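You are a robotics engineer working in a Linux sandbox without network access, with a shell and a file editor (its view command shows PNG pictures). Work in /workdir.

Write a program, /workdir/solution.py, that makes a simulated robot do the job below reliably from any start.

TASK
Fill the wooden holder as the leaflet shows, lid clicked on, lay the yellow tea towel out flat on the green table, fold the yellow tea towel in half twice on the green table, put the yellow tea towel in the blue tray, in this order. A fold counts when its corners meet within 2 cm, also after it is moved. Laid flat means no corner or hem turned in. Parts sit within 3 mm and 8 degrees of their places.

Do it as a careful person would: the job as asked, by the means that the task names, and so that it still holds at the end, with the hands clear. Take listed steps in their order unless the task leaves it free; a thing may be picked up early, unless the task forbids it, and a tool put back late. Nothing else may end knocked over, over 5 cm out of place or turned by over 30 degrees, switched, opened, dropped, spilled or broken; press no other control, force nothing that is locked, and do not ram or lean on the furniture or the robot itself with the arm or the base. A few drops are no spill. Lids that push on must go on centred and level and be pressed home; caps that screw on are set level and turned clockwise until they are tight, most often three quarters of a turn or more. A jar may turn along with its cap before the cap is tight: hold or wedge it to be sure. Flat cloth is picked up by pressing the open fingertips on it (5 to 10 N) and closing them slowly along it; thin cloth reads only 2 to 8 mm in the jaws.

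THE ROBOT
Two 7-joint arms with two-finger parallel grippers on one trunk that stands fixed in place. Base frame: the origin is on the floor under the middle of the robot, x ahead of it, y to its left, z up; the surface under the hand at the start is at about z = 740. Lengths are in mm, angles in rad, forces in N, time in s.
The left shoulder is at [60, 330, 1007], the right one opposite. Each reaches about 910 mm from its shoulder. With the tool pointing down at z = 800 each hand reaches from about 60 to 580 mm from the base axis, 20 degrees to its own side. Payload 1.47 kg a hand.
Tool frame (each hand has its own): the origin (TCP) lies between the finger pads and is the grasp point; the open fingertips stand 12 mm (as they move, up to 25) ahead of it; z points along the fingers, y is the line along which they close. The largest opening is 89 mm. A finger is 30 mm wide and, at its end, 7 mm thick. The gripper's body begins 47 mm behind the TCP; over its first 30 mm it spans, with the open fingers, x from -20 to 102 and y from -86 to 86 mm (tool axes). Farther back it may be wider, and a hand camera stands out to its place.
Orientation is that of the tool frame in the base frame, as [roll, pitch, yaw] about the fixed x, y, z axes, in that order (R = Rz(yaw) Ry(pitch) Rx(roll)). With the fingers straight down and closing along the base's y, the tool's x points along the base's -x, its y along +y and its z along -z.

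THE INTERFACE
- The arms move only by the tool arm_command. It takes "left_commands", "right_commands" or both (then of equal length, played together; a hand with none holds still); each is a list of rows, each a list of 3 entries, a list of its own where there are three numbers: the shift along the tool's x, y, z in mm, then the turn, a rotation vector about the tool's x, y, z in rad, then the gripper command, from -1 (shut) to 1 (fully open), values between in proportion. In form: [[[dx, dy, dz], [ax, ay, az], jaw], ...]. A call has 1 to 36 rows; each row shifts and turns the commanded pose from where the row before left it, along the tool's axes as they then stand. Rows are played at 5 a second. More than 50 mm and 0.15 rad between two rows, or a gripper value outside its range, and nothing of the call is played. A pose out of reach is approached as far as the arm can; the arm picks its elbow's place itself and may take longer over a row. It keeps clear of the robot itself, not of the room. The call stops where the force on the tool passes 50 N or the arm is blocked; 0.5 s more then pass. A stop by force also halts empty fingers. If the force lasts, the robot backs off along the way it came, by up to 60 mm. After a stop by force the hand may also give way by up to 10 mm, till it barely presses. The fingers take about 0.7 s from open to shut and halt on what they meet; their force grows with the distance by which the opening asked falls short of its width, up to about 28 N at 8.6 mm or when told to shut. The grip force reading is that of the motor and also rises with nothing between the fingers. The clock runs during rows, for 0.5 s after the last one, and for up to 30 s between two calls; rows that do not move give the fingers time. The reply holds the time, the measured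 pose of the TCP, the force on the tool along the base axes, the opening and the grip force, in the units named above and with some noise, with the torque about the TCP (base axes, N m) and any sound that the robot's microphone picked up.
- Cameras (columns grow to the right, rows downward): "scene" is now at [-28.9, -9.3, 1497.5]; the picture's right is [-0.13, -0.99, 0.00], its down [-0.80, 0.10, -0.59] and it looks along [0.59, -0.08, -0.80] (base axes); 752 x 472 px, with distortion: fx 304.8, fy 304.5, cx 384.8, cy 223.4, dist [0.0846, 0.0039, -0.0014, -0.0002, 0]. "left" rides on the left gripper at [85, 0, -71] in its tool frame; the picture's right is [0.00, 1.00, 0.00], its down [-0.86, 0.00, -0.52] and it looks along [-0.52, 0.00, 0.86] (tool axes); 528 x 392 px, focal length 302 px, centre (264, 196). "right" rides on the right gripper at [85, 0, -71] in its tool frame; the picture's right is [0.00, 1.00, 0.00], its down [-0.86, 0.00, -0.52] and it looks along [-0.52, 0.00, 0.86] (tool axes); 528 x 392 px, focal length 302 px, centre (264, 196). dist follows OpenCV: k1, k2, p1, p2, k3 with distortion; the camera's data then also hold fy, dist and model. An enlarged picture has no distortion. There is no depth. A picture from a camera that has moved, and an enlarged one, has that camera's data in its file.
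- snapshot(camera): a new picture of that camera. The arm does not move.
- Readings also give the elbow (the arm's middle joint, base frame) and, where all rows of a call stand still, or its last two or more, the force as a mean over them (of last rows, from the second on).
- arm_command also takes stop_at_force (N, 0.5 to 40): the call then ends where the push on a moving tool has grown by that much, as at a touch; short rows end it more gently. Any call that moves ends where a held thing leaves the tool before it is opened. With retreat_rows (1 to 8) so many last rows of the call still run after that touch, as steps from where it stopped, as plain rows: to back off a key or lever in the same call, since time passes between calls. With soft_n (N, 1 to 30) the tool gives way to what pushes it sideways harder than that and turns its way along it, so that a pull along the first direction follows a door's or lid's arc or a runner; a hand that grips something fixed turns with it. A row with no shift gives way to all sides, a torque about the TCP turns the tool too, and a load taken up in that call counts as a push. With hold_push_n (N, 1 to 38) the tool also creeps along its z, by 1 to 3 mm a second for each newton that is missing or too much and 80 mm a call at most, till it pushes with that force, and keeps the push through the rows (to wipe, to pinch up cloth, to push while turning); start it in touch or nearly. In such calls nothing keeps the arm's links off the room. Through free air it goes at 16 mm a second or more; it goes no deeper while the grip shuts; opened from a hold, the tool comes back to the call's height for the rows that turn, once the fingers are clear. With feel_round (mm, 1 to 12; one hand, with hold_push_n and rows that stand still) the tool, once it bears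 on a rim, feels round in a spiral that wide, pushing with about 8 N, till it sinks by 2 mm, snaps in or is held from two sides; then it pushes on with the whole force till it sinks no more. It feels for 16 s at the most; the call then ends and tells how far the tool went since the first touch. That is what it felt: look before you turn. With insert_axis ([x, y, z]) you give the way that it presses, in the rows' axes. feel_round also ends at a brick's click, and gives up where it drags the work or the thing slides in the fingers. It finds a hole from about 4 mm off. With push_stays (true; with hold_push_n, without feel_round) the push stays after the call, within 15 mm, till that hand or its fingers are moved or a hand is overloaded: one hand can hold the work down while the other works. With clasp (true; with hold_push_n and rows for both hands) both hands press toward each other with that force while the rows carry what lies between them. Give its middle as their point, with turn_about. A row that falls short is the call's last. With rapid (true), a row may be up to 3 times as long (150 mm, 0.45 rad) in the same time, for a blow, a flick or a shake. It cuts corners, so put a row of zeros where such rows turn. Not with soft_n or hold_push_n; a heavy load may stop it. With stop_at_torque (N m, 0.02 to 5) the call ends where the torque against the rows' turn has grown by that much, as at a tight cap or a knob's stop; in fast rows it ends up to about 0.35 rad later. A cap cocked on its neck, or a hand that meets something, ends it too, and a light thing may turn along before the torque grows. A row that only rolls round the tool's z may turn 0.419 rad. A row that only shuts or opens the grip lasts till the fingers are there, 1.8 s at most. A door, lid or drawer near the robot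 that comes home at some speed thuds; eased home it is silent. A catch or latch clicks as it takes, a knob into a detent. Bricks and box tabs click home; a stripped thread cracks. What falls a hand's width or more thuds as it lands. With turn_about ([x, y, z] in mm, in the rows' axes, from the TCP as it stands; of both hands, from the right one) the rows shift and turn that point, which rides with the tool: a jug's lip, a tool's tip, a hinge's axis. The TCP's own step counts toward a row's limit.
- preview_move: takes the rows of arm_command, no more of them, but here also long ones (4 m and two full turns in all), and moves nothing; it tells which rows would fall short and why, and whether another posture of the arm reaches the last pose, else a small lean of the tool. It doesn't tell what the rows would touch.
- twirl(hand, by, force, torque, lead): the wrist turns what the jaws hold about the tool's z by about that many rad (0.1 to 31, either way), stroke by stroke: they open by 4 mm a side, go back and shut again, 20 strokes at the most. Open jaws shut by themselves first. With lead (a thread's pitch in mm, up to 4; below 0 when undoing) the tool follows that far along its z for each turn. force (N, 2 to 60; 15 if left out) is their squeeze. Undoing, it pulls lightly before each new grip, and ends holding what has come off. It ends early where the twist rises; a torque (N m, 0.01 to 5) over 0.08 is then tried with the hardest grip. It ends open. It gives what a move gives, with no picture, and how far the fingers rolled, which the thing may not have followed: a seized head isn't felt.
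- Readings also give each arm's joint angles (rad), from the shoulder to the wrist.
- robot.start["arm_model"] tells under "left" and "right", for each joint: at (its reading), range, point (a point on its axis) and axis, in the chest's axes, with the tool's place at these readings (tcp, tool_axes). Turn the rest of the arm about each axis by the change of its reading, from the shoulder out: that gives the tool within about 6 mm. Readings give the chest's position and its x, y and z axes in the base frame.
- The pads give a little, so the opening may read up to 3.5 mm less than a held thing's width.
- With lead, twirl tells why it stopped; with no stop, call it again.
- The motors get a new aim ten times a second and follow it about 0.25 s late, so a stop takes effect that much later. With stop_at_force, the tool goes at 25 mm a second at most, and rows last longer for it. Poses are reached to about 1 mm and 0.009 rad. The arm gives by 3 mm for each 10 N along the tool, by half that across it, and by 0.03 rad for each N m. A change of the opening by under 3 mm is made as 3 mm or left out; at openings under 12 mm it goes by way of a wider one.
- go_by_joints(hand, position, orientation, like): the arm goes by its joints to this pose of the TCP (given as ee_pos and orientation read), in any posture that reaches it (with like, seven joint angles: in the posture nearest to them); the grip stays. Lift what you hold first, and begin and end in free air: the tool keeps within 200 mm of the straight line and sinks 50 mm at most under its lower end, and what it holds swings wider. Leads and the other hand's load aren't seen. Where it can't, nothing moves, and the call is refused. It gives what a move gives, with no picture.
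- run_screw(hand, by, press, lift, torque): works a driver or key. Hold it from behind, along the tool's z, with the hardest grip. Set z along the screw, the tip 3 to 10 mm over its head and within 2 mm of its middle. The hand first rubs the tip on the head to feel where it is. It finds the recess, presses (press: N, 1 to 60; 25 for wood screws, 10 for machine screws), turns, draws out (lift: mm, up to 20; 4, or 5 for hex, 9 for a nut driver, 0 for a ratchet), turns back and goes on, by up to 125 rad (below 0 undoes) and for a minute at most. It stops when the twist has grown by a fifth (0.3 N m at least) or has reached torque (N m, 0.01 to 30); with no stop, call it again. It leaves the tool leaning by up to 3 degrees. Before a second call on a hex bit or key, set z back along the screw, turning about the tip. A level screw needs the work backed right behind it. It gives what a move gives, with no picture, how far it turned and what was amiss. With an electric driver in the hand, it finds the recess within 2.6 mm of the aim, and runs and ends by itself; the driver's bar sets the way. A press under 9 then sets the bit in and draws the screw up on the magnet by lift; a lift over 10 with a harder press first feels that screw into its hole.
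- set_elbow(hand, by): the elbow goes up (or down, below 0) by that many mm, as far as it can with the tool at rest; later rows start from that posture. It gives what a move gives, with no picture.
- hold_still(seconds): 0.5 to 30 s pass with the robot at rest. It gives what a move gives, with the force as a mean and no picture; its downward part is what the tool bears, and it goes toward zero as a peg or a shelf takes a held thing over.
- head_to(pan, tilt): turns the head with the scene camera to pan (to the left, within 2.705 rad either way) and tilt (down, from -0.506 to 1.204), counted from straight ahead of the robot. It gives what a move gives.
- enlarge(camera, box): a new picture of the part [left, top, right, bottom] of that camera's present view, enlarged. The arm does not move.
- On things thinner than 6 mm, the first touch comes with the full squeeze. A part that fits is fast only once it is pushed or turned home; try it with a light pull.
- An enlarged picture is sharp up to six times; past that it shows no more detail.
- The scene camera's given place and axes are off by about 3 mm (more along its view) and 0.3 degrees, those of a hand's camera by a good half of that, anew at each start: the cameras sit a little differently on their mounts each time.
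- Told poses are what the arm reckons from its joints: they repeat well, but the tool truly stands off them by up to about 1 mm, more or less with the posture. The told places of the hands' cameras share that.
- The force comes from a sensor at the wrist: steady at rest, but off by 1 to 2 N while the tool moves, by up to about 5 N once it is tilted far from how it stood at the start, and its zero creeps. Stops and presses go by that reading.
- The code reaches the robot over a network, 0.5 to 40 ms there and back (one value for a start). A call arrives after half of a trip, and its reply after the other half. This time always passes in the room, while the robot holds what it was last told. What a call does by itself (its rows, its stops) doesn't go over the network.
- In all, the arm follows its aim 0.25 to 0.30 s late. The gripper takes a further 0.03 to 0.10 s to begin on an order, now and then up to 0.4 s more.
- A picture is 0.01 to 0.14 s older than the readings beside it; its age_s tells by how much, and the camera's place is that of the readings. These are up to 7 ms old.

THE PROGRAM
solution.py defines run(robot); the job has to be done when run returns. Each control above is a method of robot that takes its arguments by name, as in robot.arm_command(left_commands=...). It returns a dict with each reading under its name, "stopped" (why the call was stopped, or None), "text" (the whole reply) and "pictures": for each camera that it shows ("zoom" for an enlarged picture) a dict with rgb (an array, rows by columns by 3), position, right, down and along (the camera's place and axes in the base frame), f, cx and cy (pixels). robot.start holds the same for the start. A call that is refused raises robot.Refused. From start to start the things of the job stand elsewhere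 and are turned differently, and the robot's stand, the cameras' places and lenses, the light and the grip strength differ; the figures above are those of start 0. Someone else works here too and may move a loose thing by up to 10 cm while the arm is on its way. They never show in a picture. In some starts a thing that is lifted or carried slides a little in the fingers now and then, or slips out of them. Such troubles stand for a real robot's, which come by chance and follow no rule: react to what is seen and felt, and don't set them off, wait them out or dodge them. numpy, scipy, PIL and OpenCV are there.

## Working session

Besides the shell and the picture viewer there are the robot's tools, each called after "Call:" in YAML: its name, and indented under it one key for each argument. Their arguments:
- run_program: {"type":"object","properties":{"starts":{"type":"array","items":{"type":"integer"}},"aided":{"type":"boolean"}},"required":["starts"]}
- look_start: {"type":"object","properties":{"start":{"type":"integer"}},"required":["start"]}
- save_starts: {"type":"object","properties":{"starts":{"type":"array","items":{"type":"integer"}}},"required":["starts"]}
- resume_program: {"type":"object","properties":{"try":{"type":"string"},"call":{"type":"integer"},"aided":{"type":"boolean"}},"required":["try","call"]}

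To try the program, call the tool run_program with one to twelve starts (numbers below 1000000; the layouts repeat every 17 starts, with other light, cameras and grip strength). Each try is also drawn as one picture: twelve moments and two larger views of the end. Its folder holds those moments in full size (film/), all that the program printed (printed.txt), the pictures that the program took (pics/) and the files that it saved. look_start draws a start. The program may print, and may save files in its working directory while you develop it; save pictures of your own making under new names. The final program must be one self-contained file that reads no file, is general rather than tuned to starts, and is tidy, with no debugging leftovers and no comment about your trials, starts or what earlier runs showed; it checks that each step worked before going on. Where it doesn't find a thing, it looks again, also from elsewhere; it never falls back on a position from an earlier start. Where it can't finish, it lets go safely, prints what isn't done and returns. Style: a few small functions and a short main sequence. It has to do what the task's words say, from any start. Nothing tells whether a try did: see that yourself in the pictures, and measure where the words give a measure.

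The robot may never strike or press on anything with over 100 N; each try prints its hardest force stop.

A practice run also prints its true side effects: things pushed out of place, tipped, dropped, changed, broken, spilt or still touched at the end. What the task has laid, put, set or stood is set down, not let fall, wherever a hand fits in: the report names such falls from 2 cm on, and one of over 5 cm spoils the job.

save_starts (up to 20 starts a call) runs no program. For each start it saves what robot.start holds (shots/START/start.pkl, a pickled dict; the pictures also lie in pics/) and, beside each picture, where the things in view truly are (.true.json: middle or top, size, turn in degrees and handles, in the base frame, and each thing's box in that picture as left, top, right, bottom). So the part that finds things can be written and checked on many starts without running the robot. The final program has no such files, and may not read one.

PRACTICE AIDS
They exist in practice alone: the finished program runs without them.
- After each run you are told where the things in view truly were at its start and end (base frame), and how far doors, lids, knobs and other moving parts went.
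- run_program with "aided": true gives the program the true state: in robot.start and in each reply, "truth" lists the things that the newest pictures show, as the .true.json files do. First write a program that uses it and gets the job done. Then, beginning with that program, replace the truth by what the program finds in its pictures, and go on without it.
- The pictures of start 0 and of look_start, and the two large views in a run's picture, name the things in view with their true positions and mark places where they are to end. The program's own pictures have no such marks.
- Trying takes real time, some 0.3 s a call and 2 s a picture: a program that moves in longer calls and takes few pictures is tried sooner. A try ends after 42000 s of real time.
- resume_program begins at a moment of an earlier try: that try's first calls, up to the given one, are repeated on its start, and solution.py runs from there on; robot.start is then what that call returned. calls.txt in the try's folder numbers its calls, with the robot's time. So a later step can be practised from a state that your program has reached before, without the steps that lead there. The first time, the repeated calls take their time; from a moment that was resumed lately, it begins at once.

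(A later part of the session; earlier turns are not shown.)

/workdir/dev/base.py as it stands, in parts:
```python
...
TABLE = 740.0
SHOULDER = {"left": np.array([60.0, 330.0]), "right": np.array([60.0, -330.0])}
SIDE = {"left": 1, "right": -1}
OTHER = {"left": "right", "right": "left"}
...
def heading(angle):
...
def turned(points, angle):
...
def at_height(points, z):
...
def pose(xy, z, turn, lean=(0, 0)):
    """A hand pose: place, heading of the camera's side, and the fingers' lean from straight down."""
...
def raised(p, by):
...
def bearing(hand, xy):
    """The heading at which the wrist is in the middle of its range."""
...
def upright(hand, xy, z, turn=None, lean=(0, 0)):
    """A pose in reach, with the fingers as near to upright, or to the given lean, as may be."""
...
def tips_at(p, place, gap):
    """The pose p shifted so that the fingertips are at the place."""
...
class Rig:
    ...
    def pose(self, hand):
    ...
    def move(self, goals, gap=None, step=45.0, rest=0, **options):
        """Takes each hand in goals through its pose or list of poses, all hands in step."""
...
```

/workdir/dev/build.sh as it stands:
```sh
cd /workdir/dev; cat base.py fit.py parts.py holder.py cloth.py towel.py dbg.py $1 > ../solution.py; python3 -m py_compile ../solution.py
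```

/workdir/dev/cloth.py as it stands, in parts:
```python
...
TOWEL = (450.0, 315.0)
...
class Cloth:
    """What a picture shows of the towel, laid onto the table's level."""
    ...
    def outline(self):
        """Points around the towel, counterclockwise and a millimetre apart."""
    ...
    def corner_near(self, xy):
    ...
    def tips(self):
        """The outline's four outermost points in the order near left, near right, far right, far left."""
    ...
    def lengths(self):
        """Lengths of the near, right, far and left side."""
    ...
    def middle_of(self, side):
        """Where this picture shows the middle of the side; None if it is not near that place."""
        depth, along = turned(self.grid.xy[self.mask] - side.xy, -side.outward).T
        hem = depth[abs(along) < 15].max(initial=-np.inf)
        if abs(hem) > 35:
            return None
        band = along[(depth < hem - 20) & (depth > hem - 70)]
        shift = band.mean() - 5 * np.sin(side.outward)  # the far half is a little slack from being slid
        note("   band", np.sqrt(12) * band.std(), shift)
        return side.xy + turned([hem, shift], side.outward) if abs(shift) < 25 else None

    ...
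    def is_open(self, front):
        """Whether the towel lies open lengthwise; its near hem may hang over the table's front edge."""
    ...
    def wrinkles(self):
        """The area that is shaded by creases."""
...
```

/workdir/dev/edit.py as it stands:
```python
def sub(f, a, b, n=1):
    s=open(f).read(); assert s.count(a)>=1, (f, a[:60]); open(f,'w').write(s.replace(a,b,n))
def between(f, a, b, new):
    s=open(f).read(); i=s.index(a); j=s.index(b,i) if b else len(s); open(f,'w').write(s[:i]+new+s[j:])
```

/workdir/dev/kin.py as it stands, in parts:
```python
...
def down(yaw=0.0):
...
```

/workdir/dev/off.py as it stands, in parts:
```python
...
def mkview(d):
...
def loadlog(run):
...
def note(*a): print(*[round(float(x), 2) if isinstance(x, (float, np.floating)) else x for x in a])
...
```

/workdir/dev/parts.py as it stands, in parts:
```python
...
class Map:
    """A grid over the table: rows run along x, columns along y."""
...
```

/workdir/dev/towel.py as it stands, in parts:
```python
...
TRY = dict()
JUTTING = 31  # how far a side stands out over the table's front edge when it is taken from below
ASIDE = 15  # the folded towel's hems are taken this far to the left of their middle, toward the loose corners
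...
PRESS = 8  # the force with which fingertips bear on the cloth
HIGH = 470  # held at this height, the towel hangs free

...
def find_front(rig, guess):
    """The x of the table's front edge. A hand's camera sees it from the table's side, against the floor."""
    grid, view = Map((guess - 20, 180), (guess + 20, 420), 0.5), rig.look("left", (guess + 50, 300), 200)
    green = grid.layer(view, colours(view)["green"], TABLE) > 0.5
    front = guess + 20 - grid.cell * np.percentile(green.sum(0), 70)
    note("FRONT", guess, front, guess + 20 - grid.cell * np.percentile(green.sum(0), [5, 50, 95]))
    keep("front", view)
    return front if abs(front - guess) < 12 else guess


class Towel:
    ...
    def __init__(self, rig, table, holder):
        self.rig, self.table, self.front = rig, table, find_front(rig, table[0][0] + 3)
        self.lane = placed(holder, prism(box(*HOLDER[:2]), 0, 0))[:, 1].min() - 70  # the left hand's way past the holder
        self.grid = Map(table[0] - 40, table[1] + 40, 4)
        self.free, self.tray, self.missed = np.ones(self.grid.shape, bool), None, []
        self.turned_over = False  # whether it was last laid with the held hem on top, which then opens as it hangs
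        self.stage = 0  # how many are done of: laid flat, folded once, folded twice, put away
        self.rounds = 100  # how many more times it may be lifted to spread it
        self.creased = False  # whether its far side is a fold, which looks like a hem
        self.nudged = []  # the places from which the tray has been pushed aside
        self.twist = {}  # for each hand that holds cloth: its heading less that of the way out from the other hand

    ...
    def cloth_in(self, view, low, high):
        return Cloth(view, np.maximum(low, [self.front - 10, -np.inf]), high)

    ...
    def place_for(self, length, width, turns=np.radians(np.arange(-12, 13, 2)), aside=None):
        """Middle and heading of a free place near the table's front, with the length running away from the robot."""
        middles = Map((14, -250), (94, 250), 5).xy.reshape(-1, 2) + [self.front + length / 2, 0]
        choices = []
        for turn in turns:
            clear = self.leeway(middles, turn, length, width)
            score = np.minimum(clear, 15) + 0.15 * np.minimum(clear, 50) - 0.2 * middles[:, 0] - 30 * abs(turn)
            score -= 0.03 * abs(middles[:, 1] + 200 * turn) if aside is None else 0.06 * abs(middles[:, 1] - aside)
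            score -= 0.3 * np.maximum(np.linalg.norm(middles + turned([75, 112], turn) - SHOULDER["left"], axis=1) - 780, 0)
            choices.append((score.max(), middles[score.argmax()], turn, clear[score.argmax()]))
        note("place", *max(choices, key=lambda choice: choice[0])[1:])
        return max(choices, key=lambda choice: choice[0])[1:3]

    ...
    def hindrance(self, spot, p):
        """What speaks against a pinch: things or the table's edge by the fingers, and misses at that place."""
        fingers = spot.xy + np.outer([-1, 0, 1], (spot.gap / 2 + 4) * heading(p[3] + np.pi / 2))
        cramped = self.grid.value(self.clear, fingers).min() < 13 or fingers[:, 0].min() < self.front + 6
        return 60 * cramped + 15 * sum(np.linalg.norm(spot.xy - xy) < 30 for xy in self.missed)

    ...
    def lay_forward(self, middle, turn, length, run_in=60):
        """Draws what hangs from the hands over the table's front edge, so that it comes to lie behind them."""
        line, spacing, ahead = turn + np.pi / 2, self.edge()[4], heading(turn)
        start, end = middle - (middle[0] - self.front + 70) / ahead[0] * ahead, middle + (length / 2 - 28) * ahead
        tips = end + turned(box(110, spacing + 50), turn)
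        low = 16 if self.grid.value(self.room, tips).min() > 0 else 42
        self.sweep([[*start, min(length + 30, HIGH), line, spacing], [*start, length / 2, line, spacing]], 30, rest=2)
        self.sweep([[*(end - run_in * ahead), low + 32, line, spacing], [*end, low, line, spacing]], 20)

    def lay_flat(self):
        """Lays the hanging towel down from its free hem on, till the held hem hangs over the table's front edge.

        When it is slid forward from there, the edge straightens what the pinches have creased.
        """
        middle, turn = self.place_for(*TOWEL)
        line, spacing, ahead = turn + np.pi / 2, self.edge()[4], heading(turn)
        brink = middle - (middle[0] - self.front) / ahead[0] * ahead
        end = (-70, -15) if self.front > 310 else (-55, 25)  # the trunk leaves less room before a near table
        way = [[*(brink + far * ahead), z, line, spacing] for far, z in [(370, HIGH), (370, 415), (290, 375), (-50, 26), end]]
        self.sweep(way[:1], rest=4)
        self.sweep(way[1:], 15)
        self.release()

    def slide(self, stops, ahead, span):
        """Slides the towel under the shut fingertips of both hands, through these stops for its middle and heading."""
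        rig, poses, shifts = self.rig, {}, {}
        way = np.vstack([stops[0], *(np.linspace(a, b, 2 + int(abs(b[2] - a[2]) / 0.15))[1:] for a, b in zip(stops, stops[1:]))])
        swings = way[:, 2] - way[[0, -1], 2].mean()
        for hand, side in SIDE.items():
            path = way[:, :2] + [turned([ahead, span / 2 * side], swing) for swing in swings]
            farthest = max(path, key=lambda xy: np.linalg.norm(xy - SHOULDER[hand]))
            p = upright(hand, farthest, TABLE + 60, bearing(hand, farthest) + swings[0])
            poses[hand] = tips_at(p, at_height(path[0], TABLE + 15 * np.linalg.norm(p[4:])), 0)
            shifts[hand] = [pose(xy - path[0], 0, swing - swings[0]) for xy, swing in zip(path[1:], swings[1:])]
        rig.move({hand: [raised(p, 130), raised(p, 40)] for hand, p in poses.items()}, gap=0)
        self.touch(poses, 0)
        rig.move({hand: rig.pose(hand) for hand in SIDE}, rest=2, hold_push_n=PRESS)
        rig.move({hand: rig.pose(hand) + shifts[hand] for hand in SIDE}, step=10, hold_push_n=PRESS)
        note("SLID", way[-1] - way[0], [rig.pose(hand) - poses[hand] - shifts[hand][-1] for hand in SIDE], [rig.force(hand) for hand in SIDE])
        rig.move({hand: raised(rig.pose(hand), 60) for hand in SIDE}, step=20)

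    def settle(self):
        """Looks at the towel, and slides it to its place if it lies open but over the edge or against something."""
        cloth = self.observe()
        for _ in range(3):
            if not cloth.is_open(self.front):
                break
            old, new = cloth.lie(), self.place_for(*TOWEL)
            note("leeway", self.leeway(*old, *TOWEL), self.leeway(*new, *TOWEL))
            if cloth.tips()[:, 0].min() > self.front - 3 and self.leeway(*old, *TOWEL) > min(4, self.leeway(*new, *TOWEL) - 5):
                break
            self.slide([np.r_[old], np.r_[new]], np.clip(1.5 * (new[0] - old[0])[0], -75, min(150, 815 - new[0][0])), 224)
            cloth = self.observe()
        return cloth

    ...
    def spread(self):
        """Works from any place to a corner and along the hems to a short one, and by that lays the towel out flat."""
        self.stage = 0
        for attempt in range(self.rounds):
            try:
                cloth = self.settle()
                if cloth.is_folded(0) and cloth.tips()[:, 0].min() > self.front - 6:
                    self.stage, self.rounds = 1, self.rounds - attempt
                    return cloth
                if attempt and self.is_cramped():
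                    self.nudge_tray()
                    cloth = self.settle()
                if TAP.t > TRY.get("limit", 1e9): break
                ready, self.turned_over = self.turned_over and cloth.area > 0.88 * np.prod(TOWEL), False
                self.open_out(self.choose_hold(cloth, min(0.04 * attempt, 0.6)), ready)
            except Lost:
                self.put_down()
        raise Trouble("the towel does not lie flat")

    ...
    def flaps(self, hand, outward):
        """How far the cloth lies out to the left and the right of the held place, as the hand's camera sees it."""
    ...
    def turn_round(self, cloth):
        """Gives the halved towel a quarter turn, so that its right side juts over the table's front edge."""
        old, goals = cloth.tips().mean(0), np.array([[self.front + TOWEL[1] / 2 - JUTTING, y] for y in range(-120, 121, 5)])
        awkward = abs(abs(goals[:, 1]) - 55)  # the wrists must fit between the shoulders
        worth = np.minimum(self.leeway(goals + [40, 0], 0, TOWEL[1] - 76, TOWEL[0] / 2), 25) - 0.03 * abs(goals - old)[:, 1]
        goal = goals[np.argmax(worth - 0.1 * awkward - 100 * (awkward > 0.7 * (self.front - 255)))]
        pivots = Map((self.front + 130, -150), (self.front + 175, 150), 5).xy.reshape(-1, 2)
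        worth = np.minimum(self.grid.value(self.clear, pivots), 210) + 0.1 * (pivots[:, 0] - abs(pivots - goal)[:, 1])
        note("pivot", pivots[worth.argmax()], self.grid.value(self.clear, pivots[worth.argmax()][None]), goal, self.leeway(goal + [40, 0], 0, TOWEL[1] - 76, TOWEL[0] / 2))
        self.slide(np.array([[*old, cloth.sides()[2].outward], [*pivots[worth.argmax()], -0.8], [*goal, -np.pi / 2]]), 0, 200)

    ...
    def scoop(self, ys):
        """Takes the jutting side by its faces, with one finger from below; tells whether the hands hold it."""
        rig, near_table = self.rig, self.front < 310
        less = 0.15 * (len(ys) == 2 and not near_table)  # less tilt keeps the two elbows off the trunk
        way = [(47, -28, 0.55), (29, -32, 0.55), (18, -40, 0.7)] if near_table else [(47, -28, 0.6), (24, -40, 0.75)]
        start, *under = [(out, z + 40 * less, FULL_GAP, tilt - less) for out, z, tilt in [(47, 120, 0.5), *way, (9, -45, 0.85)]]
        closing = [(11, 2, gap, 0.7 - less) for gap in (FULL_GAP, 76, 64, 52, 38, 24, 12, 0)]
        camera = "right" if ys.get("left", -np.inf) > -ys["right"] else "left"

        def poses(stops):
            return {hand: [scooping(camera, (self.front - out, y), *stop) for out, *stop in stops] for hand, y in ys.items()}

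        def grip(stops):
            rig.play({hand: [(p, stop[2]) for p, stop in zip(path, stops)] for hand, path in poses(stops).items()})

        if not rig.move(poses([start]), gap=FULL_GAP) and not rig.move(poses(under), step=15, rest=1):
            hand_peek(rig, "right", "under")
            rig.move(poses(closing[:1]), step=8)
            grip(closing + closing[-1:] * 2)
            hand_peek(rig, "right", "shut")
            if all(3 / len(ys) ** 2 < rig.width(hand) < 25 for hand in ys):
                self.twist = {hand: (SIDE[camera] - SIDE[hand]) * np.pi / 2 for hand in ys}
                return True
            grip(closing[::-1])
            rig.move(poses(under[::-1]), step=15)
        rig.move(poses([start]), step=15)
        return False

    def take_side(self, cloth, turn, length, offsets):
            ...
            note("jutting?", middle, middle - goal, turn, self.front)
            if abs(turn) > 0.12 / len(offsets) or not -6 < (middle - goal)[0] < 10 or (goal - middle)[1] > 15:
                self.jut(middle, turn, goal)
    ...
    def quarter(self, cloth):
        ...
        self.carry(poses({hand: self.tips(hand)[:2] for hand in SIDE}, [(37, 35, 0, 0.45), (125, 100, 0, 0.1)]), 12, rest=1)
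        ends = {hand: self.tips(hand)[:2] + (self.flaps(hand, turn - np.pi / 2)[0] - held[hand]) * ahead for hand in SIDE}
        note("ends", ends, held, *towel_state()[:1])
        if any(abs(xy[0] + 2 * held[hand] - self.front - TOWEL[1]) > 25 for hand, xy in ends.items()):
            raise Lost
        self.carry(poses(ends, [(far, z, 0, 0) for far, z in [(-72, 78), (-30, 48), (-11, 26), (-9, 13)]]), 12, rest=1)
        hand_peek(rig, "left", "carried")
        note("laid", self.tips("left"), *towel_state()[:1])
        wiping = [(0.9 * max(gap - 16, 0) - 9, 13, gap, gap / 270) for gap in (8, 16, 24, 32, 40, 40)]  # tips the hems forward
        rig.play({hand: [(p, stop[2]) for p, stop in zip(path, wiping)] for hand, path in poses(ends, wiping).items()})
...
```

View /workdir/view/m.png

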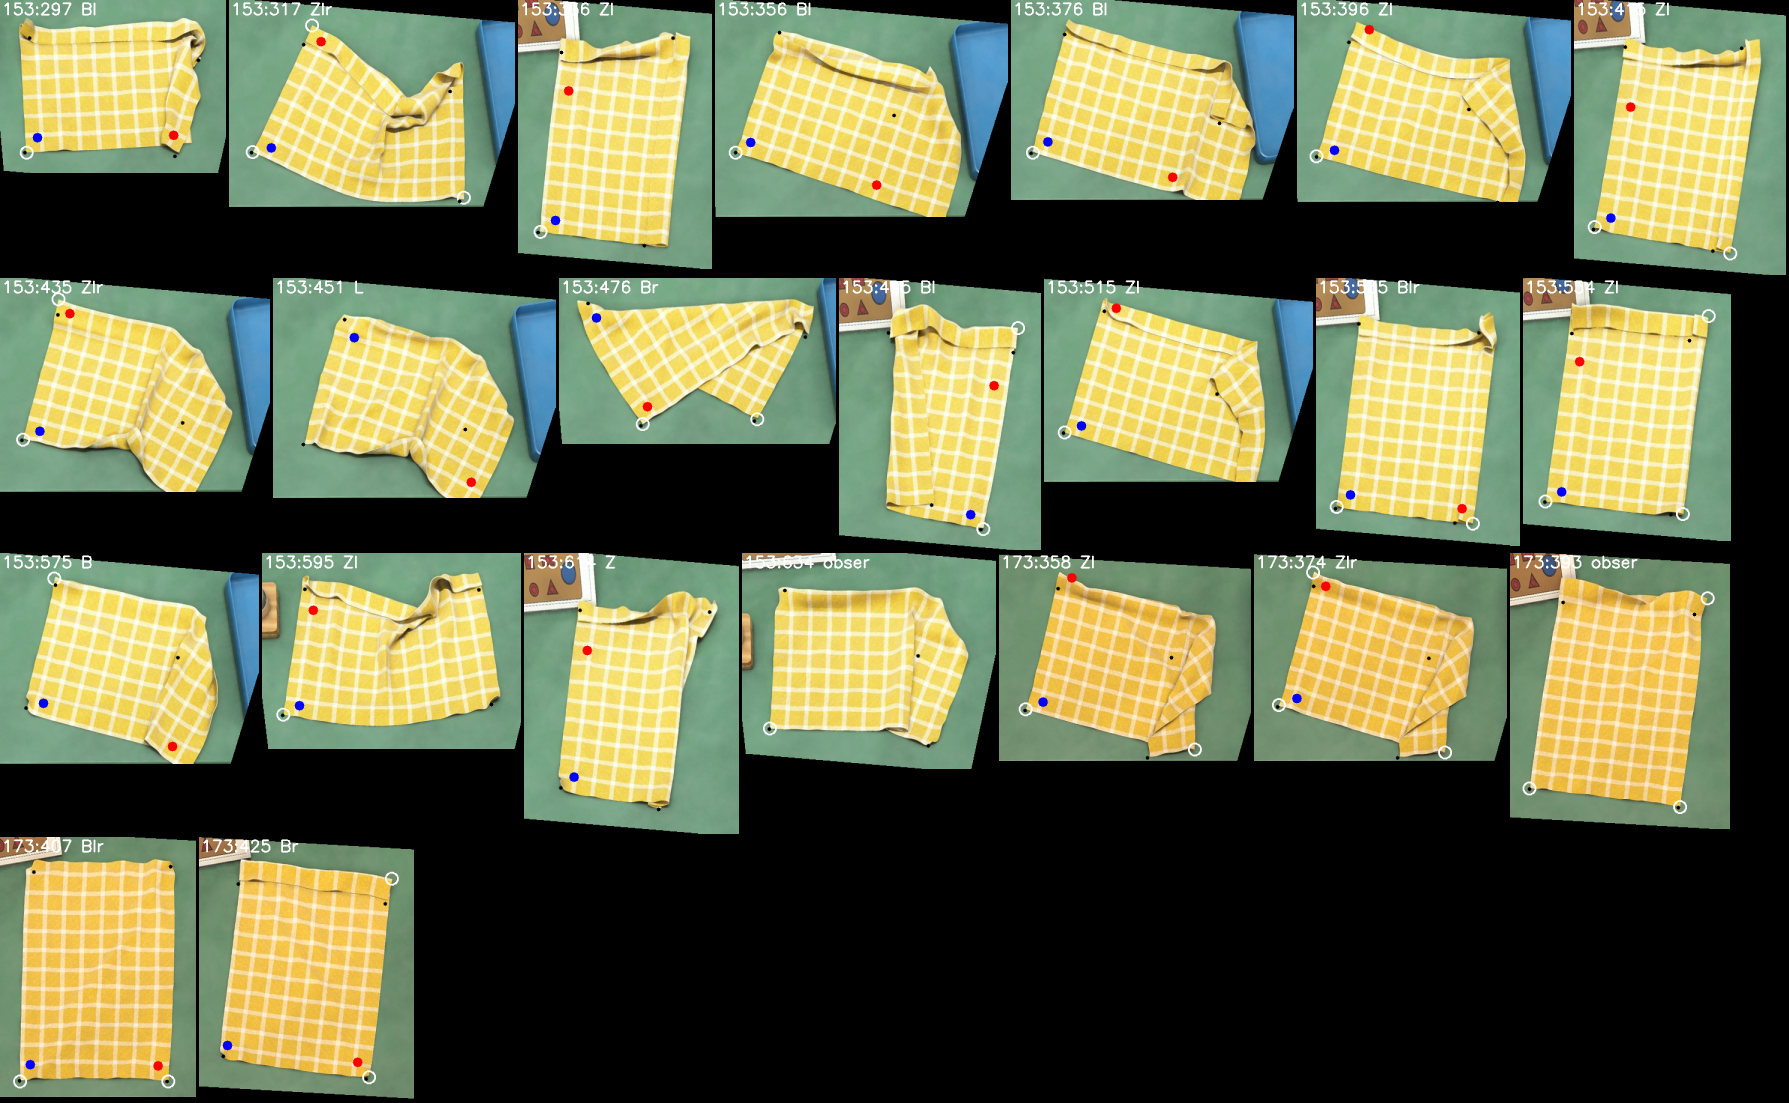

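```bash
cd /workdir/dev; grep -E "^\[(39[0-9]|40[0-7]) " ../runs/088_start173/notes.txt | cut -c1-150; for r in ../runs/085_* ../runs/088_*; do echo $r $(grep FRONT $r/notes.txt | cut -c1-35); grep -E "jutting\?|under ac|shut ac|TRAY|in tray|FOLD2|folded\? 2" $r/notes.txt | sed -E 's/across \[[^]]*\] along \[[^]]*\]//; s/\[\[.*\]\] open [0-9.]+//' | cut -c1-150; done 2>/dev/null | tail -130
```

```text
[393 717s] OBSERVE area 137 [311. 435. 307. 444.] [0.74, 0.59, 0.57, 0.15] [[368, 172, 741], [329, -138, 741], [732, -171, 741], [757, 102, 741]] open
[393 717s] place [518.06   0.  ] 0.0 16.79
[393 717s] leeway [-39.51] [16.79]
[400 731s] SLID [-47.42  13.94   0.13] [array([ 3.09, -1.4 ,  1.3 , -0.  ,  0.01, -0.01]), array([ 2.63, -0.1 ,  1.8 , -0.01,  0.01,  0.01])] [array([
[407 739s] OBSERVE area 143 [305. 455. 286. 458.] [0.74, 0.42, 0.25, 0.12, 0.05] [[303, 160, 741], [301, -147, 741], [749, -155, 741], [738, 130, 741]
[407 739s] folded? 0 False [0.42, 0.74, 0.25, 0.12] 18.75
[407 739s] place [518.06 -20.  ] 0.0 17.0
[407 739s] HOLD hem flip lr 8.45 l1.0 [336.0, 138.0] miss 39 r1.0 [334.0, -129.0] miss 37 [-1.67  0.    0.  ] [-1.46  0.    0.  ]
[341 567s]   shut  z [ 1. 20. 26.  3.] w 2.9 2.9
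[355 587s] FOLD2 area 37 [228. 154. 227. 157.] [0.81, 0.79, 0.73, 0.62]  top 756.0 sides [5. 7. 4. 3.] diag [6. 4.]
[355 587s] folded? 2 True [0.62, 0.73, 0.81, 0.79] 0.0
[355 587s] jutting? [588.18  57.03] [136.12   0.  ] -1.57 372.56
[365 607s] jutting? [456.75  50.21] [4.69 0.  ] -0.0 372.56
[368 616s]   under  z [-12.  -6.  -8. -10.] w 39.7 88.8
[371 621s]   shut  z [11. 23. 20. 17.] w 39.7 4.0
[390 649s] TRAY area 37 [150. 240. 157. 231.] [0.66, 0.3, 0.11, 0.05]  top 766.0 sides [7. 8. 4. 3.] diag [6. 5.]
[390 649s] in tray? -11.56 37462.5 [150.15 240.4  157.22 231.1 ]
../runs/085_start157
[219 276s] ASTRAY 23.47 {'left': array([ -4.5 ,   1.3 , -23.  ,   0.  ,  -0.02,   0.  ])} []
[328 561s] ASTRAY 45.49 {'right': array([ 1.99, -0.78, 45.44, -0.  , -0.02,  0.03])} ['right hand out of reach, approached as far as the arm can: row 
../runs/085_start159
[585 1214s] jutting? [392.45 -55.  ] [-2.01  0.  ] 0.01 269.96
[588 1224s]   under  z [-19.   3.   1. -20.] w 88.7 88.7
[591 1230s]   shut  z [30.  3.  1. 25.] w 2.7 2.4
[605 1250s] FOLD2 area 37 [228. 153. 220. 155.] [0.67, 0.62, 0.56, 0.19]  top 764.0 sides [17.  8. 14. 13.] diag [12. 14.]
[605 1250s] folded? 2 True [0.67, 0.56, 0.62, 0.19] 0.0
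../runs/085_start160
[446 818s] jutting? [445.84 -58.32] [ 1.66 -0.32] 0.01 319.68
[449 828s]   under  z [ -6.   5.   1. -14.] w 88.8 88.8
[452 833s]   shut  z [26.  5.  1. 24.] w 2.5 2.8
[453 834s] ASTRAY 149.63 {'left': array([-119.99,   -1.5 ,  -89.38,    0.  ,    0.48,    0.01]), 'right': array([-115.12,   -2.64,  -84.18,    0.  ,  
[619 1242s] jutting? [445.3  -57.02] [1.12 0.  ] 0.01 319.68
[622 1251s]   under  z [  1. -10.  -8.   3.] w 88.8 88.8
[625 1256s]   shut  z [ 1. 25. 30.  3.] w 2.8 2.8
[626 1257s] ASTRAY 149.36 {'left': array([-119.95,   -1.87,  -88.98,    0.  ,    0.48,   -0.  ]), 'right': array([-114.84,   -2.68,  -83.98,    0.01, 
../runs/085_start161
[464 866s] jutting? [386.19  52.59] [-5.04  0.  ] 0.02 266.72
[467 876s]   under  z [  1. -27. -27.   4.] w 88.7 88.7
[470 881s]   shut  z [ 1. 21. 26.  4.] w 11.5 2.5
[484 902s] FOLD2 area 37 [226. 144. 224. 160.] [0.62, 0.56, 0.2, 0.14]  top 763.0 sides [20. 14. 19.  9.] diag [16. 17.]
[484 902s] folded? 2 True [0.56, 0.62, 0.2, 0.14] 0.0
[644 1271s] jutting? [385.85  52.74] [-5.38  0.  ] 0.0 266.72
[647 1281s]   under  z [  1. -23. -21.   5.] w 88.7 88.7
[650 1285s]   shut  z [ 1. 24. 32.  4.] w 4.7 4.0
[664 1305s] FOLD2 area 37 [228. 154. 222. 153.] [0.69, 0.56, 0.48, 0.36]  top 765.0 sides [17. 18. 22. 11.] diag [14. 15.]
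[664 1305s] folded? 2 True [0.56, 0.69, 0.48, 0.36] 193.75
../runs/085_start162
[200 262s] ASTRAY 23.1 {'left': array([ -4.2 ,   0.8 , -22.7 ,   0.  ,  -0.02,   0.  ])} []
[369 660s] jutting? [541.88 -57.5 ] [-2.04  0.  ] 0.01 419.42
[376 677s] jutting? [542.27 -57.77] [-1.64  0.  ] 0.01 419.42
[383 693s] jutting? [542.26 -57.86] [-1.66  0.  ] 0.01 419.42
[386 702s]   under  z [  4.  -7. -21.   1.] w 88.8 88.8
[389 707s]   shut  z [ 3. 26. 27.  1.] w 3.6 2.9
[403 727s] FOLD2 area 37 [227. 154. 225. 150.] [0.66, 0.63, 0.57, 0.49]  top 762.0 sides [ 7.  4. 10.  5.] diag [10.  6.]
[403 727s] folded? 2 True [0.63, 0.57, 0.49, 0.66] 0.0
[403 727s] jutting? [623.87 -55.48] [124.96   0.  ] -1.58 419.42
[413 748s] jutting? [498.82 -56.34] [-0.1  0. ] 0.02 419.42
[416 757s]   under  z [-16. -12.  -2. -23.] w 40.3 88.8
[419 762s]   shut  z [22. 28. 30. 12.] w 40.3 4.3
[437 790s] TRAY area 38 [159. 234. 158. 225.] [0.43, 0.36, 0.33, 0.07]  top 766.0 sides [6. 4. 9. 5.] diag [9. 5.]
[437 790s] in tray? 4.83 38367.19 [159.1  234.07 158.16 224.71]
../runs/085_start163
[325 545s] jutting? [551.28  58.  ] [1.39 0.  ] 0.01 425.39
[328 554s]   under  z [ 1. -9. -5.  3.] w 88.8 88.8
[331 559s]   shut  z [ 1. 24. 26.  3.] w 2.8 2.4
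[345 580s] FOLD2 area 37 [226. 155. 228. 157.] [0.83, 0.76, 0.69, 0.53]  top 756.0 sides [8. 5. 3. 3.] diag [3. 8.]
[345 580s] folded? 2 True [0.53, 0.69, 0.76, 0.83] 0.0
[345 580s] jutting? [633.65  61.3 ] [128.76   0.  ] -1.57 425.39
[355 602s] jutting? [513.23  57.32] [8.34 0.  ] 0.01 425.39
[358 611s]   under  z [-7.  7. -1. -4.] w 40.0 88.8
[361 616s]   shut  z [ 9. 27. 21. 12.] w 40.0 4.3
[381 650s] TRAY area 38 [153. 238. 161. 227.] [0.35, 0.25, 0.14, 0.05]  top 764.0 sides [9. 6. 3. 4.] diag [3. 9.]
[381 650s] in tray? -9.54 38217.19 [152.52 237.83 160.77 227.05]
../runs/088_start164 [205 252s] FRONT 425.54 413.54 [416
../runs/088_start165 [208 251s] FRONT 328.78 315.28 [317
[722 1566s] jutting? [457.16  57.01] [1.89 0.  ] 0.0 328.78
[725 1576s]   under  z [-1.  7.  1. -6.] w 88.3 88.3
[728 1580s]   shut  z [29.  7.  1. 28.] w 2.5 2.5
[742 1600s] FOLD2 area 37 [227. 151. 228. 153.] [0.79, 0.71, 0.61, 0.38, 0.04]  top 757.0 sides [ 1.  2. 12. 10.] diag [ 3. 11.]
[742 1600s] folded? 2 True [0.61, 0.79, 0.71, 0.38] 0.0
[742 1600s] jutting? [536.5   58.84] [126.22   0.  ] -1.61 328.78
[752 1621s] jutting? [416.48  52.22] [6.21 0.  ] 0.02 328.78
[755 1631s]   under  z [4. 2. 0. 7.] w 40.0 88.3
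[758 1635s]   shut  z [18. 14.  8. 28.] w 40.0 5.3
[777 1667s] TRAY area 36 [151. 228. 155. 227.] [0.66, 0.44, 0.3, 0.12]  top 761.0 sides [ 1.  3. 12. 10.] diag [ 4. 11.]
[777 1667s] in tray? 12.83 35995.31 [150.76 228.45 155.03 227.48]
../runs/088_start166 [213 247s] FRONT 275.61 262.11 [265
[232 290s] ASTRAY 31.83 {'left': array([ -1.2 ,   0.5 , -31.8 ,   0.01,   0.  ,   0.  ])} ['left hand out of reach, approached as far as the arm can: 
../runs/088_start167 [224 273s] FRONT 379.0 367.0 [370.
[747 1516s] jutting? [507.23  56.95] [1.73 0.  ] 0.02 379.0
[750 1525s]   under  z [ 5.  1. -2.  1.] w 88.9 88.9
[753 1530s]   shut  z [ 5. 28. 29.  1.] w 2.8 2.8
[767 1553s] FOLD2 area 37 [227. 153. 226. 157.] [0.77, 0.75, 0.64, 0.64]  top 755.0 sides [5. 2. 7. 5.] diag [6. 5.]
[767 1553s] folded? 2 True [0.64, 0.64, 0.77, 0.75] 0.0
[767 1553s] jutting? [587.34  60.64] [126.85   0.  ] -1.55 379.0
[777 1573s] jutting? [469.56  58.77] [9.06 0.  ] 0.0 379.0
[780 1582s]   under  z [5. 5. 7. 1.] w 40.2 88.9
[783 1587s]   shut  z [14. 16. 20.  7.] w 40.2 5.6
[803 1618s] TRAY area 38 [154. 239. 154. 233.] [0.55, 0.5, 0.35, 0.14]  top 762.0 sides [5. 2. 6. 5.] diag [7. 5.]
[803 1618s] in tray? 2.77 38157.81 [154.45 239.01 154.35 233.38]
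../runs/088_start168 [211 258s] FRONT 425.57 415.57 [418
[435 814s] jutting? [543.92  43.56] [1.86 0.  ] 0.01 415.57
[438 823s]   under  z [  4. -10. -30.   1.] w 88.8 88.8
[441 828s]   shut  z [ 3. 31.  4.  1.] w 3.2 12.7
[455 848s] FOLD2 area 38 [225. 154. 224. 161.] [0.8, 0.54, 0.54, 0.05, 0.04]  top 763.0 sides [21. 20. 26.  9.] diag [22. 26.]
[455 848s] folded? 2 True [0.54, 0.54, 0.8, 0.05] 0.0
../runs/088_start169 [205 256s] FRONT 375.88 365.88 [368
[529 1078s] jutting? [490.05  58.74] [-2.32  0.  ] -0.01 365.88
[532 1086s]   under  z [  3. -13. -26.   1.] w 88.8 88.8
[535 1092s]   shut  z [ 3. 34. 10.  1.] w 4.4 10.7
[549 1111s] FOLD2 area 37 [226. 159. 224. 155.] [0.64, 0.62, 0.47, 0.38]  top 762.0 sides [ 6. 18. 21. 10.] diag [20. 15.]
[549 1111s] folded? 2 True [0.38, 0.62, 0.64, 0.47] 10.94
[549 1111s] jutting? [571.22  56.99] [123.84   0.  ] -1.58 365.88
[559 1133s] jutting? [458.44  51.41] [11.06  0.  ] -0.01 365.88
[569 1149s] jutting? [449.9   50.66] [2.52 0.  ] -0.0 365.88
[572 1158s]   under  z [-25. -19.  21. -27.] w 40.0 88.8
[575 1163s]   shut  z [  1.  10.  16. -29.] w 40.0 3.3
[595 1196s] TRAY area 38 [142. 230. 156. 232.] [0.31, 0.31, 0.28, 0.12]  top 768.0 sides [19.  6. 51. 42.] diag [17. 51.]
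[595 1196s] in tray? 5.74 37878.12 [141.94 229.58 155.99 232.17]
../runs/088_start170 [211 259s] FRONT 375.68 367.18 [369
../runs/088_start171 [219 278s] FRONT 325.73 316.73 [320
../runs/088_start172 [216 266s] FRONT 372.8 364.3 [367.3
../runs/088_start173 [219 276s] FRONT 279.06 267.06 [269
../runs/088_start174 [223 282s] FRONT 428.65 418.65 [420
[609 1287s] ASTRAY 47.09 {'right': array([ 3.59, -1.44, 46.94, -0.01, -0.03,  0.02])} ['right hand out of reach, approached as far as the arm can: row
../runs/088_start175 [215 267s] FRONT 428.48 414.98 [416
[574 1159s] jutting? [551.29 -49.63] [-3.69  0.  ] -0.0 428.48
[577 1167s]   under  z [-10.   1.   3.   1.] w 88.8 88.8
[580 1172s]   shut  z [29.  2.  3. 30.] w 2.9 2.4
[594 1193s] FOLD2 area 37 [226. 149. 225. 154.] [0.54, 0.52, 0.48, 0.47]  top 759.0 sides [13.  2.  8.  7.] diag [14.  8.]
[594 1193s] folded? 2 True [0.52, 0.48, 0.47, 0.54] 0.0
[594 1193s] jutting? [628.43 -45.87] [118.45   0.  ] -1.56 428.48
[604 1213s] jutting? [522.33 -44.32] [12.34  0.  ] -0.0 428.48
[614 1228s] jutting? [512.47 -44.3 ] [2.49 0.  ] 0.0 428.48
[617 1237s]   under  z [ 3. -5. -4. -1.] w 40.0 88.8
[620 1242s]   shut  z [36. 12. 27. 31.] w 40.0 4.3
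[640 1273s] TRAY area 39 [157. 240. 161. 231.] [0.29, 0.27, 0.24, 0.06]  top 767.0 sides [16.  3.  9.  7.] diag [15.  9.]
[640 1273s] in tray? 1.73 39207.81 [157.48 239.65 160.89 230.7 ]
```

```bash
cd /workdir/dev; grep -E "FOLD2|  laid|\] laid|ends " ../runs/08[58]_*/notes.txt | sed -E 's/np.float64//g; s/array//g; s#../runs/##; s#/notes.txt##; s/(\.[0-9]{1})[0-9]+/\1/g' | grep -v laid | sed -E 's/area .*\] \[\[/[[/; s/ open.*//' | cut -c1-150; python3 m34.py tray 4 1.0 085 088 > /dev/null
```

```text
085_start149:[448 823s] ends {'left': ([527.4,  15.8]), 'right': ([ 529.8, -147.7])} {'left': (34.3), 'right': (32.6)} [[550, 49, 743], [387, 44, 862]
085_start149:[459 839s] FOLD2 [[553, 49, 743], [549, 47, 745], [549, 46, 746], [553, 50, 741]]
085_start151:[462 870s] ends {'left': ([665.1,  24.0]), 'right': ([ 671.0, -139.5 ])} {'left': (38.4), 'right': (36.1)} [[543, 53, 855], [700, 59, 742
085_start151:[473 886s] FOLD2 [[688, 55, 744], [700, 59, 742], [704, 57, 741], [679, 54, 753]]
085_start155:[344 571s] ends {'left': ([637.2, 136.5]), 'right': ([636.8 , -26.4])} {'left': (28.7), 'right': (28.5)} [[661, 170, 741], [482, 168, 859
085_start155:[355 587s] FOLD2 [[659, 171, 741], [657, 172, 746], [664, 173, 744], [660, 173, 743]]
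085_start159:[594 1234s] ends {'left': ([522.8,  28.5]), 'right': ([ 524.4, -134.5])} {'left': (35.7), 'right': (34.2)} [[383, 50, 869], [546, 64, 743
085_start159:[605 1250s] FOLD2 [[561, 54, 748], [547, 63, 743], [554, 61, 741], [549, 53, 752]]
085_start161:[473 885s] ends {'left': ([505.3, 137.1]), 'right': ([514.3, -26.0])} {'left': (39.4), 'right': (36.5)} [[541, 174, 741], [379, 158, 866]
085_start161:[484 902s] FOLD2 [[541, 174, 741], [529, 164, 753], [543, 166, 755], [534, 178, 744]]
085_start161:[653 1290s] ends {'left': ([509.3, 134.1]), 'right': ([509.6, -29.3])} {'left': (38.7), 'right': (38.0)} [[547, 168, 741], [380, 156, 867
085_start161:[664 1305s] FOLD2 [[544, 173, 741], [531, 163, 747], [549, 161, 745], [534, 177, 744]]
085_start162:[392 711s] ends {'left': ([670.2,  25.6]), 'right': ([ 678.3, -136.9])} {'left': (35.5), 'right': (33.7)} [[702, 60, 743], [535, 52, 864]
085_start162:[403 727s] FOLD2 [[702, 60, 743], [696, 58, 746], [696, 56, 750], [697, 61, 741]]
085_start163:[334 563s] ends {'left': ([683.6, 141.2]), 'right': ([676.8, -22.1])} {'left': (32.4), 'right': (30.7)} [[706, 173, 741], [538, 166, 865]
085_start163:[345 580s] FOLD2 [[707, 173, 741], [704, 170, 748], [707, 172, 744], [709, 174, 743]]
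088_start165:[731 1584s] ends {'left': ([585.7, 138.4]), 'right': ([580.8, -24.2])} {'left': (29.2), 'right': (28.9)} [[443, 169, 864], [613, 168, 747
088_start165:[742 1600s] FOLD2 [[615, 169, 744], [615, 168, 743], [615, 168, 741], [607, 172, 749]]
088_start167:[756 1534s] ends {'left': ([634.3, 139.6]), 'right': ([639.  , -23.5])} {'left': (30.5), 'right': (27.9)} [[661, 171, 746], [493, 167, 86
088_start167:[767 1553s] FOLD2 [[661, 171, 745], [657, 174, 745], [656, 173, 747], [659, 173, 741]]
088_start168:[444 832s] ends {'left': ([652.7, 127.0]), 'right': ([667.8, -36.6])} {'left': (29.9), 'right': (28.3)} [[676, 168, 743], [526, 150, 873]
088_start168:[455 848s] FOLD2 [[675, 169, 744], [691, 156, 741], [683, 155, 759], [667, 165, 741]]
088_start169:[538 1096s] ends {'left': ([612.9, 138.4 ]), 'right': ([614.9, -24.7])} {'left': (32.8), 'right': (33.7)} [[642, 169, 743], [479, 164, 86
088_start169:[549 1111s] FOLD2 [[641, 170, 743], [645, 167, 746], [635, 161, 760], [631, 170, 741]]
088_start175:[583 1176s] ends {'left': ([671.6,  31.9]), 'right': ([ 669.9, -130.6])} {'left': (34.5), 'right': (34.7)} [[540, 58, 866], [707, 61, 742
088_start175:[594 1193s] FOLD2 [[695, 62, 751], [705, 62, 742], [706, 64, 743], [698, 62, 745]]
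```

View /workdir/view/m.png

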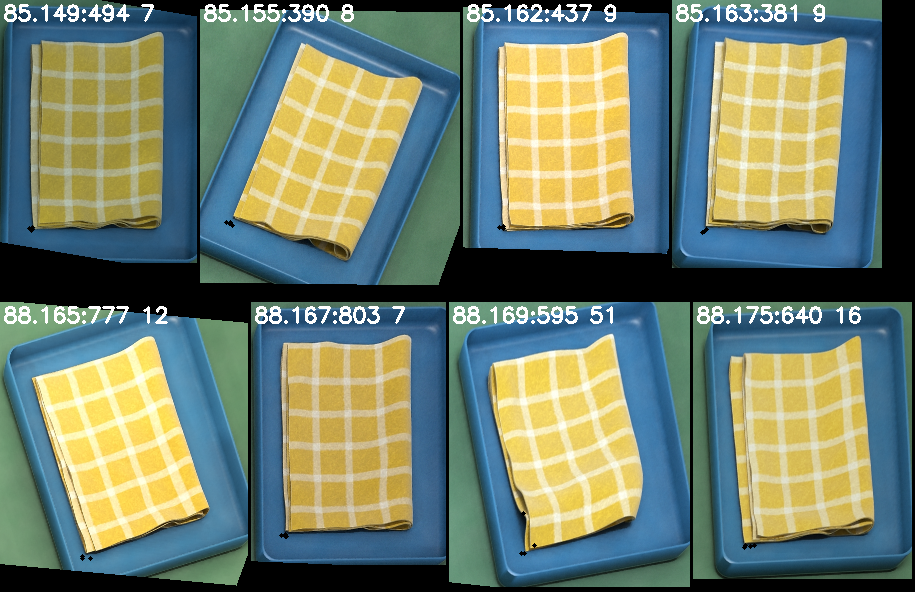

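```bash
cd /workdir/dev; cat e32.py; python3 - <<'E'
from edit import *
T='towel.py'; C='cloth.py'
sub(T,'JUTTING = 31','JUTTING = 20')
sub(T,'np.percentile(green.sum(0), 70)','np.median(green.sum(0))')
sub(T,'find_front(rig, table[0][0] + 3)','find_front(rig, table[0][0] - 5)')
sub(T,'[self.front - 10, -np.inf]','[self.front - 5, -np.inf]')
sub(T,'Map((14, -250), (94, 250), 5)','Map((18, -250), (98, 250), 5)')
sub(T,'fingers[:, 0].min() < self.front + 6','fingers[:, 0].min() < self.front + 10')
sub(T,'(middle[0] - self.front + 70)','(middle[0] - self.front + 66)')
sub(T,'end = (-70, -15) if self.front > 310 else (-55, 25)','end = (-50, 25) if self.front < NEAR_TABLE else (-65, -15)')
sub(T,'(290, 375), (-50, 26), end]','(290, 375), (-46, 26), end]')
sub(T,'HIGH = 470','NEAR_TABLE = 300  # with its front edge nearer than this, the hands have little room between it and the trunk\nHIGH = 470')
sub(T,'  # the trunk leaves less room before a near table','')
sub(T,'cloth.is_open(self.front)','cloth.is_open(self.front + 5)')
sub(T,'.min() > self.front - 3 and','.min() > self.front + 2 and')
sub(T,'.min() > self.front - 6:','.min() > self.front - 1:')
sub(T,'0.7 * (self.front - 255)','0.7 * (self.front - 250)')
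sub(T,'Map((self.front + 130, -150), (self.front + 175, 150), 5)','Map((self.front + 135, -150), (self.front + 180, 150), 5)')
sub(T,'self.front < 310','self.front < NEAR_TABLE')
sub(T,'[(47, -28, 0.55), (29, -32, 0.55), (18, -40, 0.7)] if near_table else [(47, -28, 0.6), (24, -40, 0.75)]','[(41, -28, 0.55), (23, -32, 0.55), (11, -40, 0.7)] if near_table else [(41, -28, 0.6), (17, -40, 0.75)]')
sub(T,'[(47, 120, 0.5), *way, (9, -45, 0.85)]','[(41, 120, 0.5), *way, (1, -45, 0.85)]')
sub(T,'closing = [(11, 2, gap','closing = [(2, 2, gap')
sub(T,'all(3 / len(ys) ** 2 <','all(3.6 / len(ys) ** 2 <')
sub(T,'not -6 < (middle - goal)[0] < 10','not -5 < (middle - goal)[0] < 9')
sub(T,'(self.flaps(hand, turn - np.pi / 2)[0] - held[hand]) * ahead','(self.flaps(hand, turn - np.pi / 2)[0] - held[hand] - 15) * ahead')
sub(T,'abs(xy[0] + 2 * held[hand] - self.front - TOWEL[1]) > 25','abs(xy[0] + 2 * held[hand] + 20 - self.front - TOWEL[1]) > 25')
sub(T,'[(-72, 78), (-30, 48), (-11, 26), (-9, 13)]','[(-63, 78), (-21, 48), (-2, 26), (0, 13)]')
sub(T,'(0.9 * max(gap - 16, 0) - 9, 13','(0.9 * max(gap - 16, 0), 13')
sub(C,'band.mean() - 5 * np.sin(side.outward)  # the far half is a little slack from being slid','band.mean() - 1.5 * np.sin(side.outward)  # the near half is a little stretched from being slid')
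between(T,'    def slide(self, stops','        rig.move({hand: [raised(p, 130), raised(p, 40)] for','''    def rub(self, paths, swings):
        """Draws the shut fingertips of both hands along their paths on the cloth, swung by these angles on the way."""
        rig, poses, shifts = self.rig, {}, {}
        for hand, path in paths.items():
            farthest = max(path, key=lambda xy: np.linalg.norm(xy - SHOULDER[hand]))
            p = upright(hand, farthest, TABLE + 60, bearing(hand, farthest) + swings[0])
            poses[hand] = tips_at(p, at_height(path[0], TABLE + 15 * np.linalg.norm(p[4:])), 0)
            shifts[hand] = [pose(xy - path[0], 0, swing - swings[0]) for xy, swing in zip(path[1:], swings[1:])]
''')
sub(T,'note("SLID", way[-1] - way[0],','note("SLID", [path[-1] - path[0] for path in paths.values()],')
sub(T,'''    def settle(self):''','''    def slide(self, stops, ahead, span):
        """Slides the towel under the fingertips, through these stops for its middle and heading."""
        way = np.vstack([stops[0], *(np.linspace(a, b, 2 + int(abs(b[2] - a[2]) / 0.15))[1:] for a, b in zip(stops, stops[1:]))])
        swings = way[:, 2] - way[[0, -1], 2].mean()
        self.rub({hand: way[:, :2] + [turned([ahead, span / 2 * side], swing) for swing in swings]
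                  for hand, side in SIDE.items()}, swings)

    def smooth(self, middle, tip):
        """Wipes out a corner that is turned in, while the other hand holds the towel down."""
        hand = "left" if tip[1] > middle[1] else "right"
        shares = {hand: [0.8, 1.07], OTHER[hand]: [-0.4, -0.4]}
        self.rub({hand: middle + np.outer(share, tip - middle) for hand, share in shares.items()}, [0, 0])

    def settle(self):''')
E
cat > m56.py <<'E'
from off import *
import off
for run in sorted(glob.glob('/workdir/runs/0[678]*')):
    run=os.path.basename(run)
    if not os.path.exists(f'/workdir/runs/{run}/log.pkl') or 'TRAY' not in open(f'/workdir/runs/{run}/notes.txt').read(): continue
    for d in loadlog(run):
        if d['tag']=='tray' and d.get('truth'):
            c=Cloth(mkview(d),d['low'],d['high']); C=np.array(d['truth']['own_corners'],float); P=c.outline(); T=c.tips()
            hull=cv2.convexHull(np.float32(P)); dep=np.array([cv2.pointPolygonTest(hull,tuple(map(float,p)),True) for p in P])
            near=np.linalg.norm(P-T[0],axis=1)<120
            print(run,d['n'],'gap %d'%np.linalg.norm(C[:,None]-C[None],axis=-1).max(),c.lengths().round(),'dent %.1f'%dep[near].max(),'fill %.3f'%(c.area/cv2.contourArea(hull)),[round(float(c.corner_near(t).quality),2) for t in T], round(c.wrinkles()))
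E
python3 m56.py
```

```text
ERRS = {(615, 382): [1.21, -2.17, -1.72], (589, 252): [4.5, 1.37, -6.75], (763, 327): [-2.46, 13.22, 1.39], (704, 355): [5.78, -1.63, -10.18], (679, 350): [2.96, -0.16, -5.32], (706, 274): [4.2, 5.65, -1.3], (660, 288): [4.67, 4.55, -5.54], (566, 372): [2.78, -0.41, -5.84], (573, 171): [2.69, -1.05, -9.46], (763, 304): [2.87, -0.34, -5.87], (719, 318): [0.96, -6.72, 2.75], (655, 264): [3.68, 5.24, -6.66]}
def resumed(robot):
    rig = Rig(robot)
    TRY.update(V); note('VARIANT', V)
    rig.parked = set(SIDE); rig.view('scene')
    th = robot.truth['wooden holder']
    rig.scene_error = np.array(ERRS[min(ERRS, key=lambda k: np.linalg.norm(np.subtract(k, th['centre'][:2])))])
    return Towel(rig, find_table(rig.view('scene')), pose(th['centre'][:2], TABLE, np.radians(th['yaw'])))
def run(robot):
    robot = Tap(robot); t = resumed(robot)
    try:
        t.quarter(t.observe('fold1'))
        c = t.observe('fold2'); c.is_folded(2)
        if V['away'] and true_gap(2) < 30:
            t.put_away(c)
            t.is_put_away(t.observe('tray'))
    except (Trouble, Lost) as e:
        note('TROUBLE', repr(e))
V = dict(away=True, out=(9, 9), up=[(37, 35, 0, 0.4), (125, 100, 0, -0.05)], down=[(-85, 55, 0, -0.3), (-45, 20, 0, -0.35), (-21, 9, 0, -0.35)], wipe=0.8)
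060_start104 62 gap 45 [205. 123. 232. 168.] dent 4.6 fill 0.951 [0.17, 0.12, 0.38, 0.42] 609
061_start104 69 gap 24 [141. 210. 155. 227.] dent 4.7 fill 0.980 [0.11, 0.07, 0.17, 0.37] 419
064_start104 86 gap 55 [ 74. 251.  90. 245.] dent 11.1 fill 0.979 [0.1, 0.14, 0.16, 0.11] 1156
066_start104 66 gap 14 [159. 239. 156. 237.] dent 5.1 fill 0.982 [0.13, 0.6, 0.57, 0.27] 47
069_start104 79 gap 16 [165. 237. 157. 240.] dent 1.7 fill 0.977 [0.16, 0.48, 0.68, 0.36] 6
071_start139 617 gap 260 [100. 262. 114. 274.] dent 16.3 fill 0.958 [0.09, 0.07, 0.0, 0.12] 598
071_start142 431 gap 114 [116. 248. 145. 231.] dent 11.0 fill 0.965 [0.3, 0.18, 0.12, 0.29] 558
071_start143 482 gap 16 [154. 236. 155. 233.] dent 9.4 fill 0.963 [0.16, 0.2, 0.5, 0.29] 8
071_start147 811 gap 19 [157. 231. 145. 229.] dent 4.3 fill 0.973 [0.33, 0.49, 0.57, 0.18] 0
080_start139 75 gap 7 [159. 235. 168. 228.] dent 9.3 fill 0.980 [0.36, 0.1, 0.38, 0.26] 458
084_start139 74 gap 13 [167. 231. 164. 223.] dent 6.7 fill 0.975 [0.31, 0.11, 0.46, 0.26] 0
085_start149 494 gap 6 [155. 240. 162. 226.] dent 9.0 fill 0.978 [0.53, 0.13, 0.36, 0.22] 369
085_start155 390 gap 8 [150. 240. 157. 231.] dent 8.1 fill 0.976 [0.3, 0.05, 0.11, 0.66] 58
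085_start162 437 gap 8 [159. 234. 158. 225.] dent 1.7 fill 0.985 [0.33, 0.07, 0.36, 0.43] 136
085_start163 381 gap 9 [153. 238. 161. 227.] dent 8.4 fill 0.979 [0.14, 0.05, 0.35, 0.25] 261
088_start165 777 gap 11 [151. 228. 155. 227.] dent 4.3 fill 0.977 [0.3, 0.12, 0.44, 0.66] 0
088_start167 803 gap 6 [154. 239. 154. 233.] dent 3.1 fill 0.985 [0.5, 0.14, 0.35, 0.55] 20
088_start169 595 gap 51 [142. 230. 156. 232.] dent 8.8 fill 0.986 [0.31, 0.12, 0.31, 0.28] 22
088_start175 640 gap 15 [157. 240. 161. 231.] dent 4.4 fill 0.976 [0.29, 0.06, 0.24, 0.27] 1272
```

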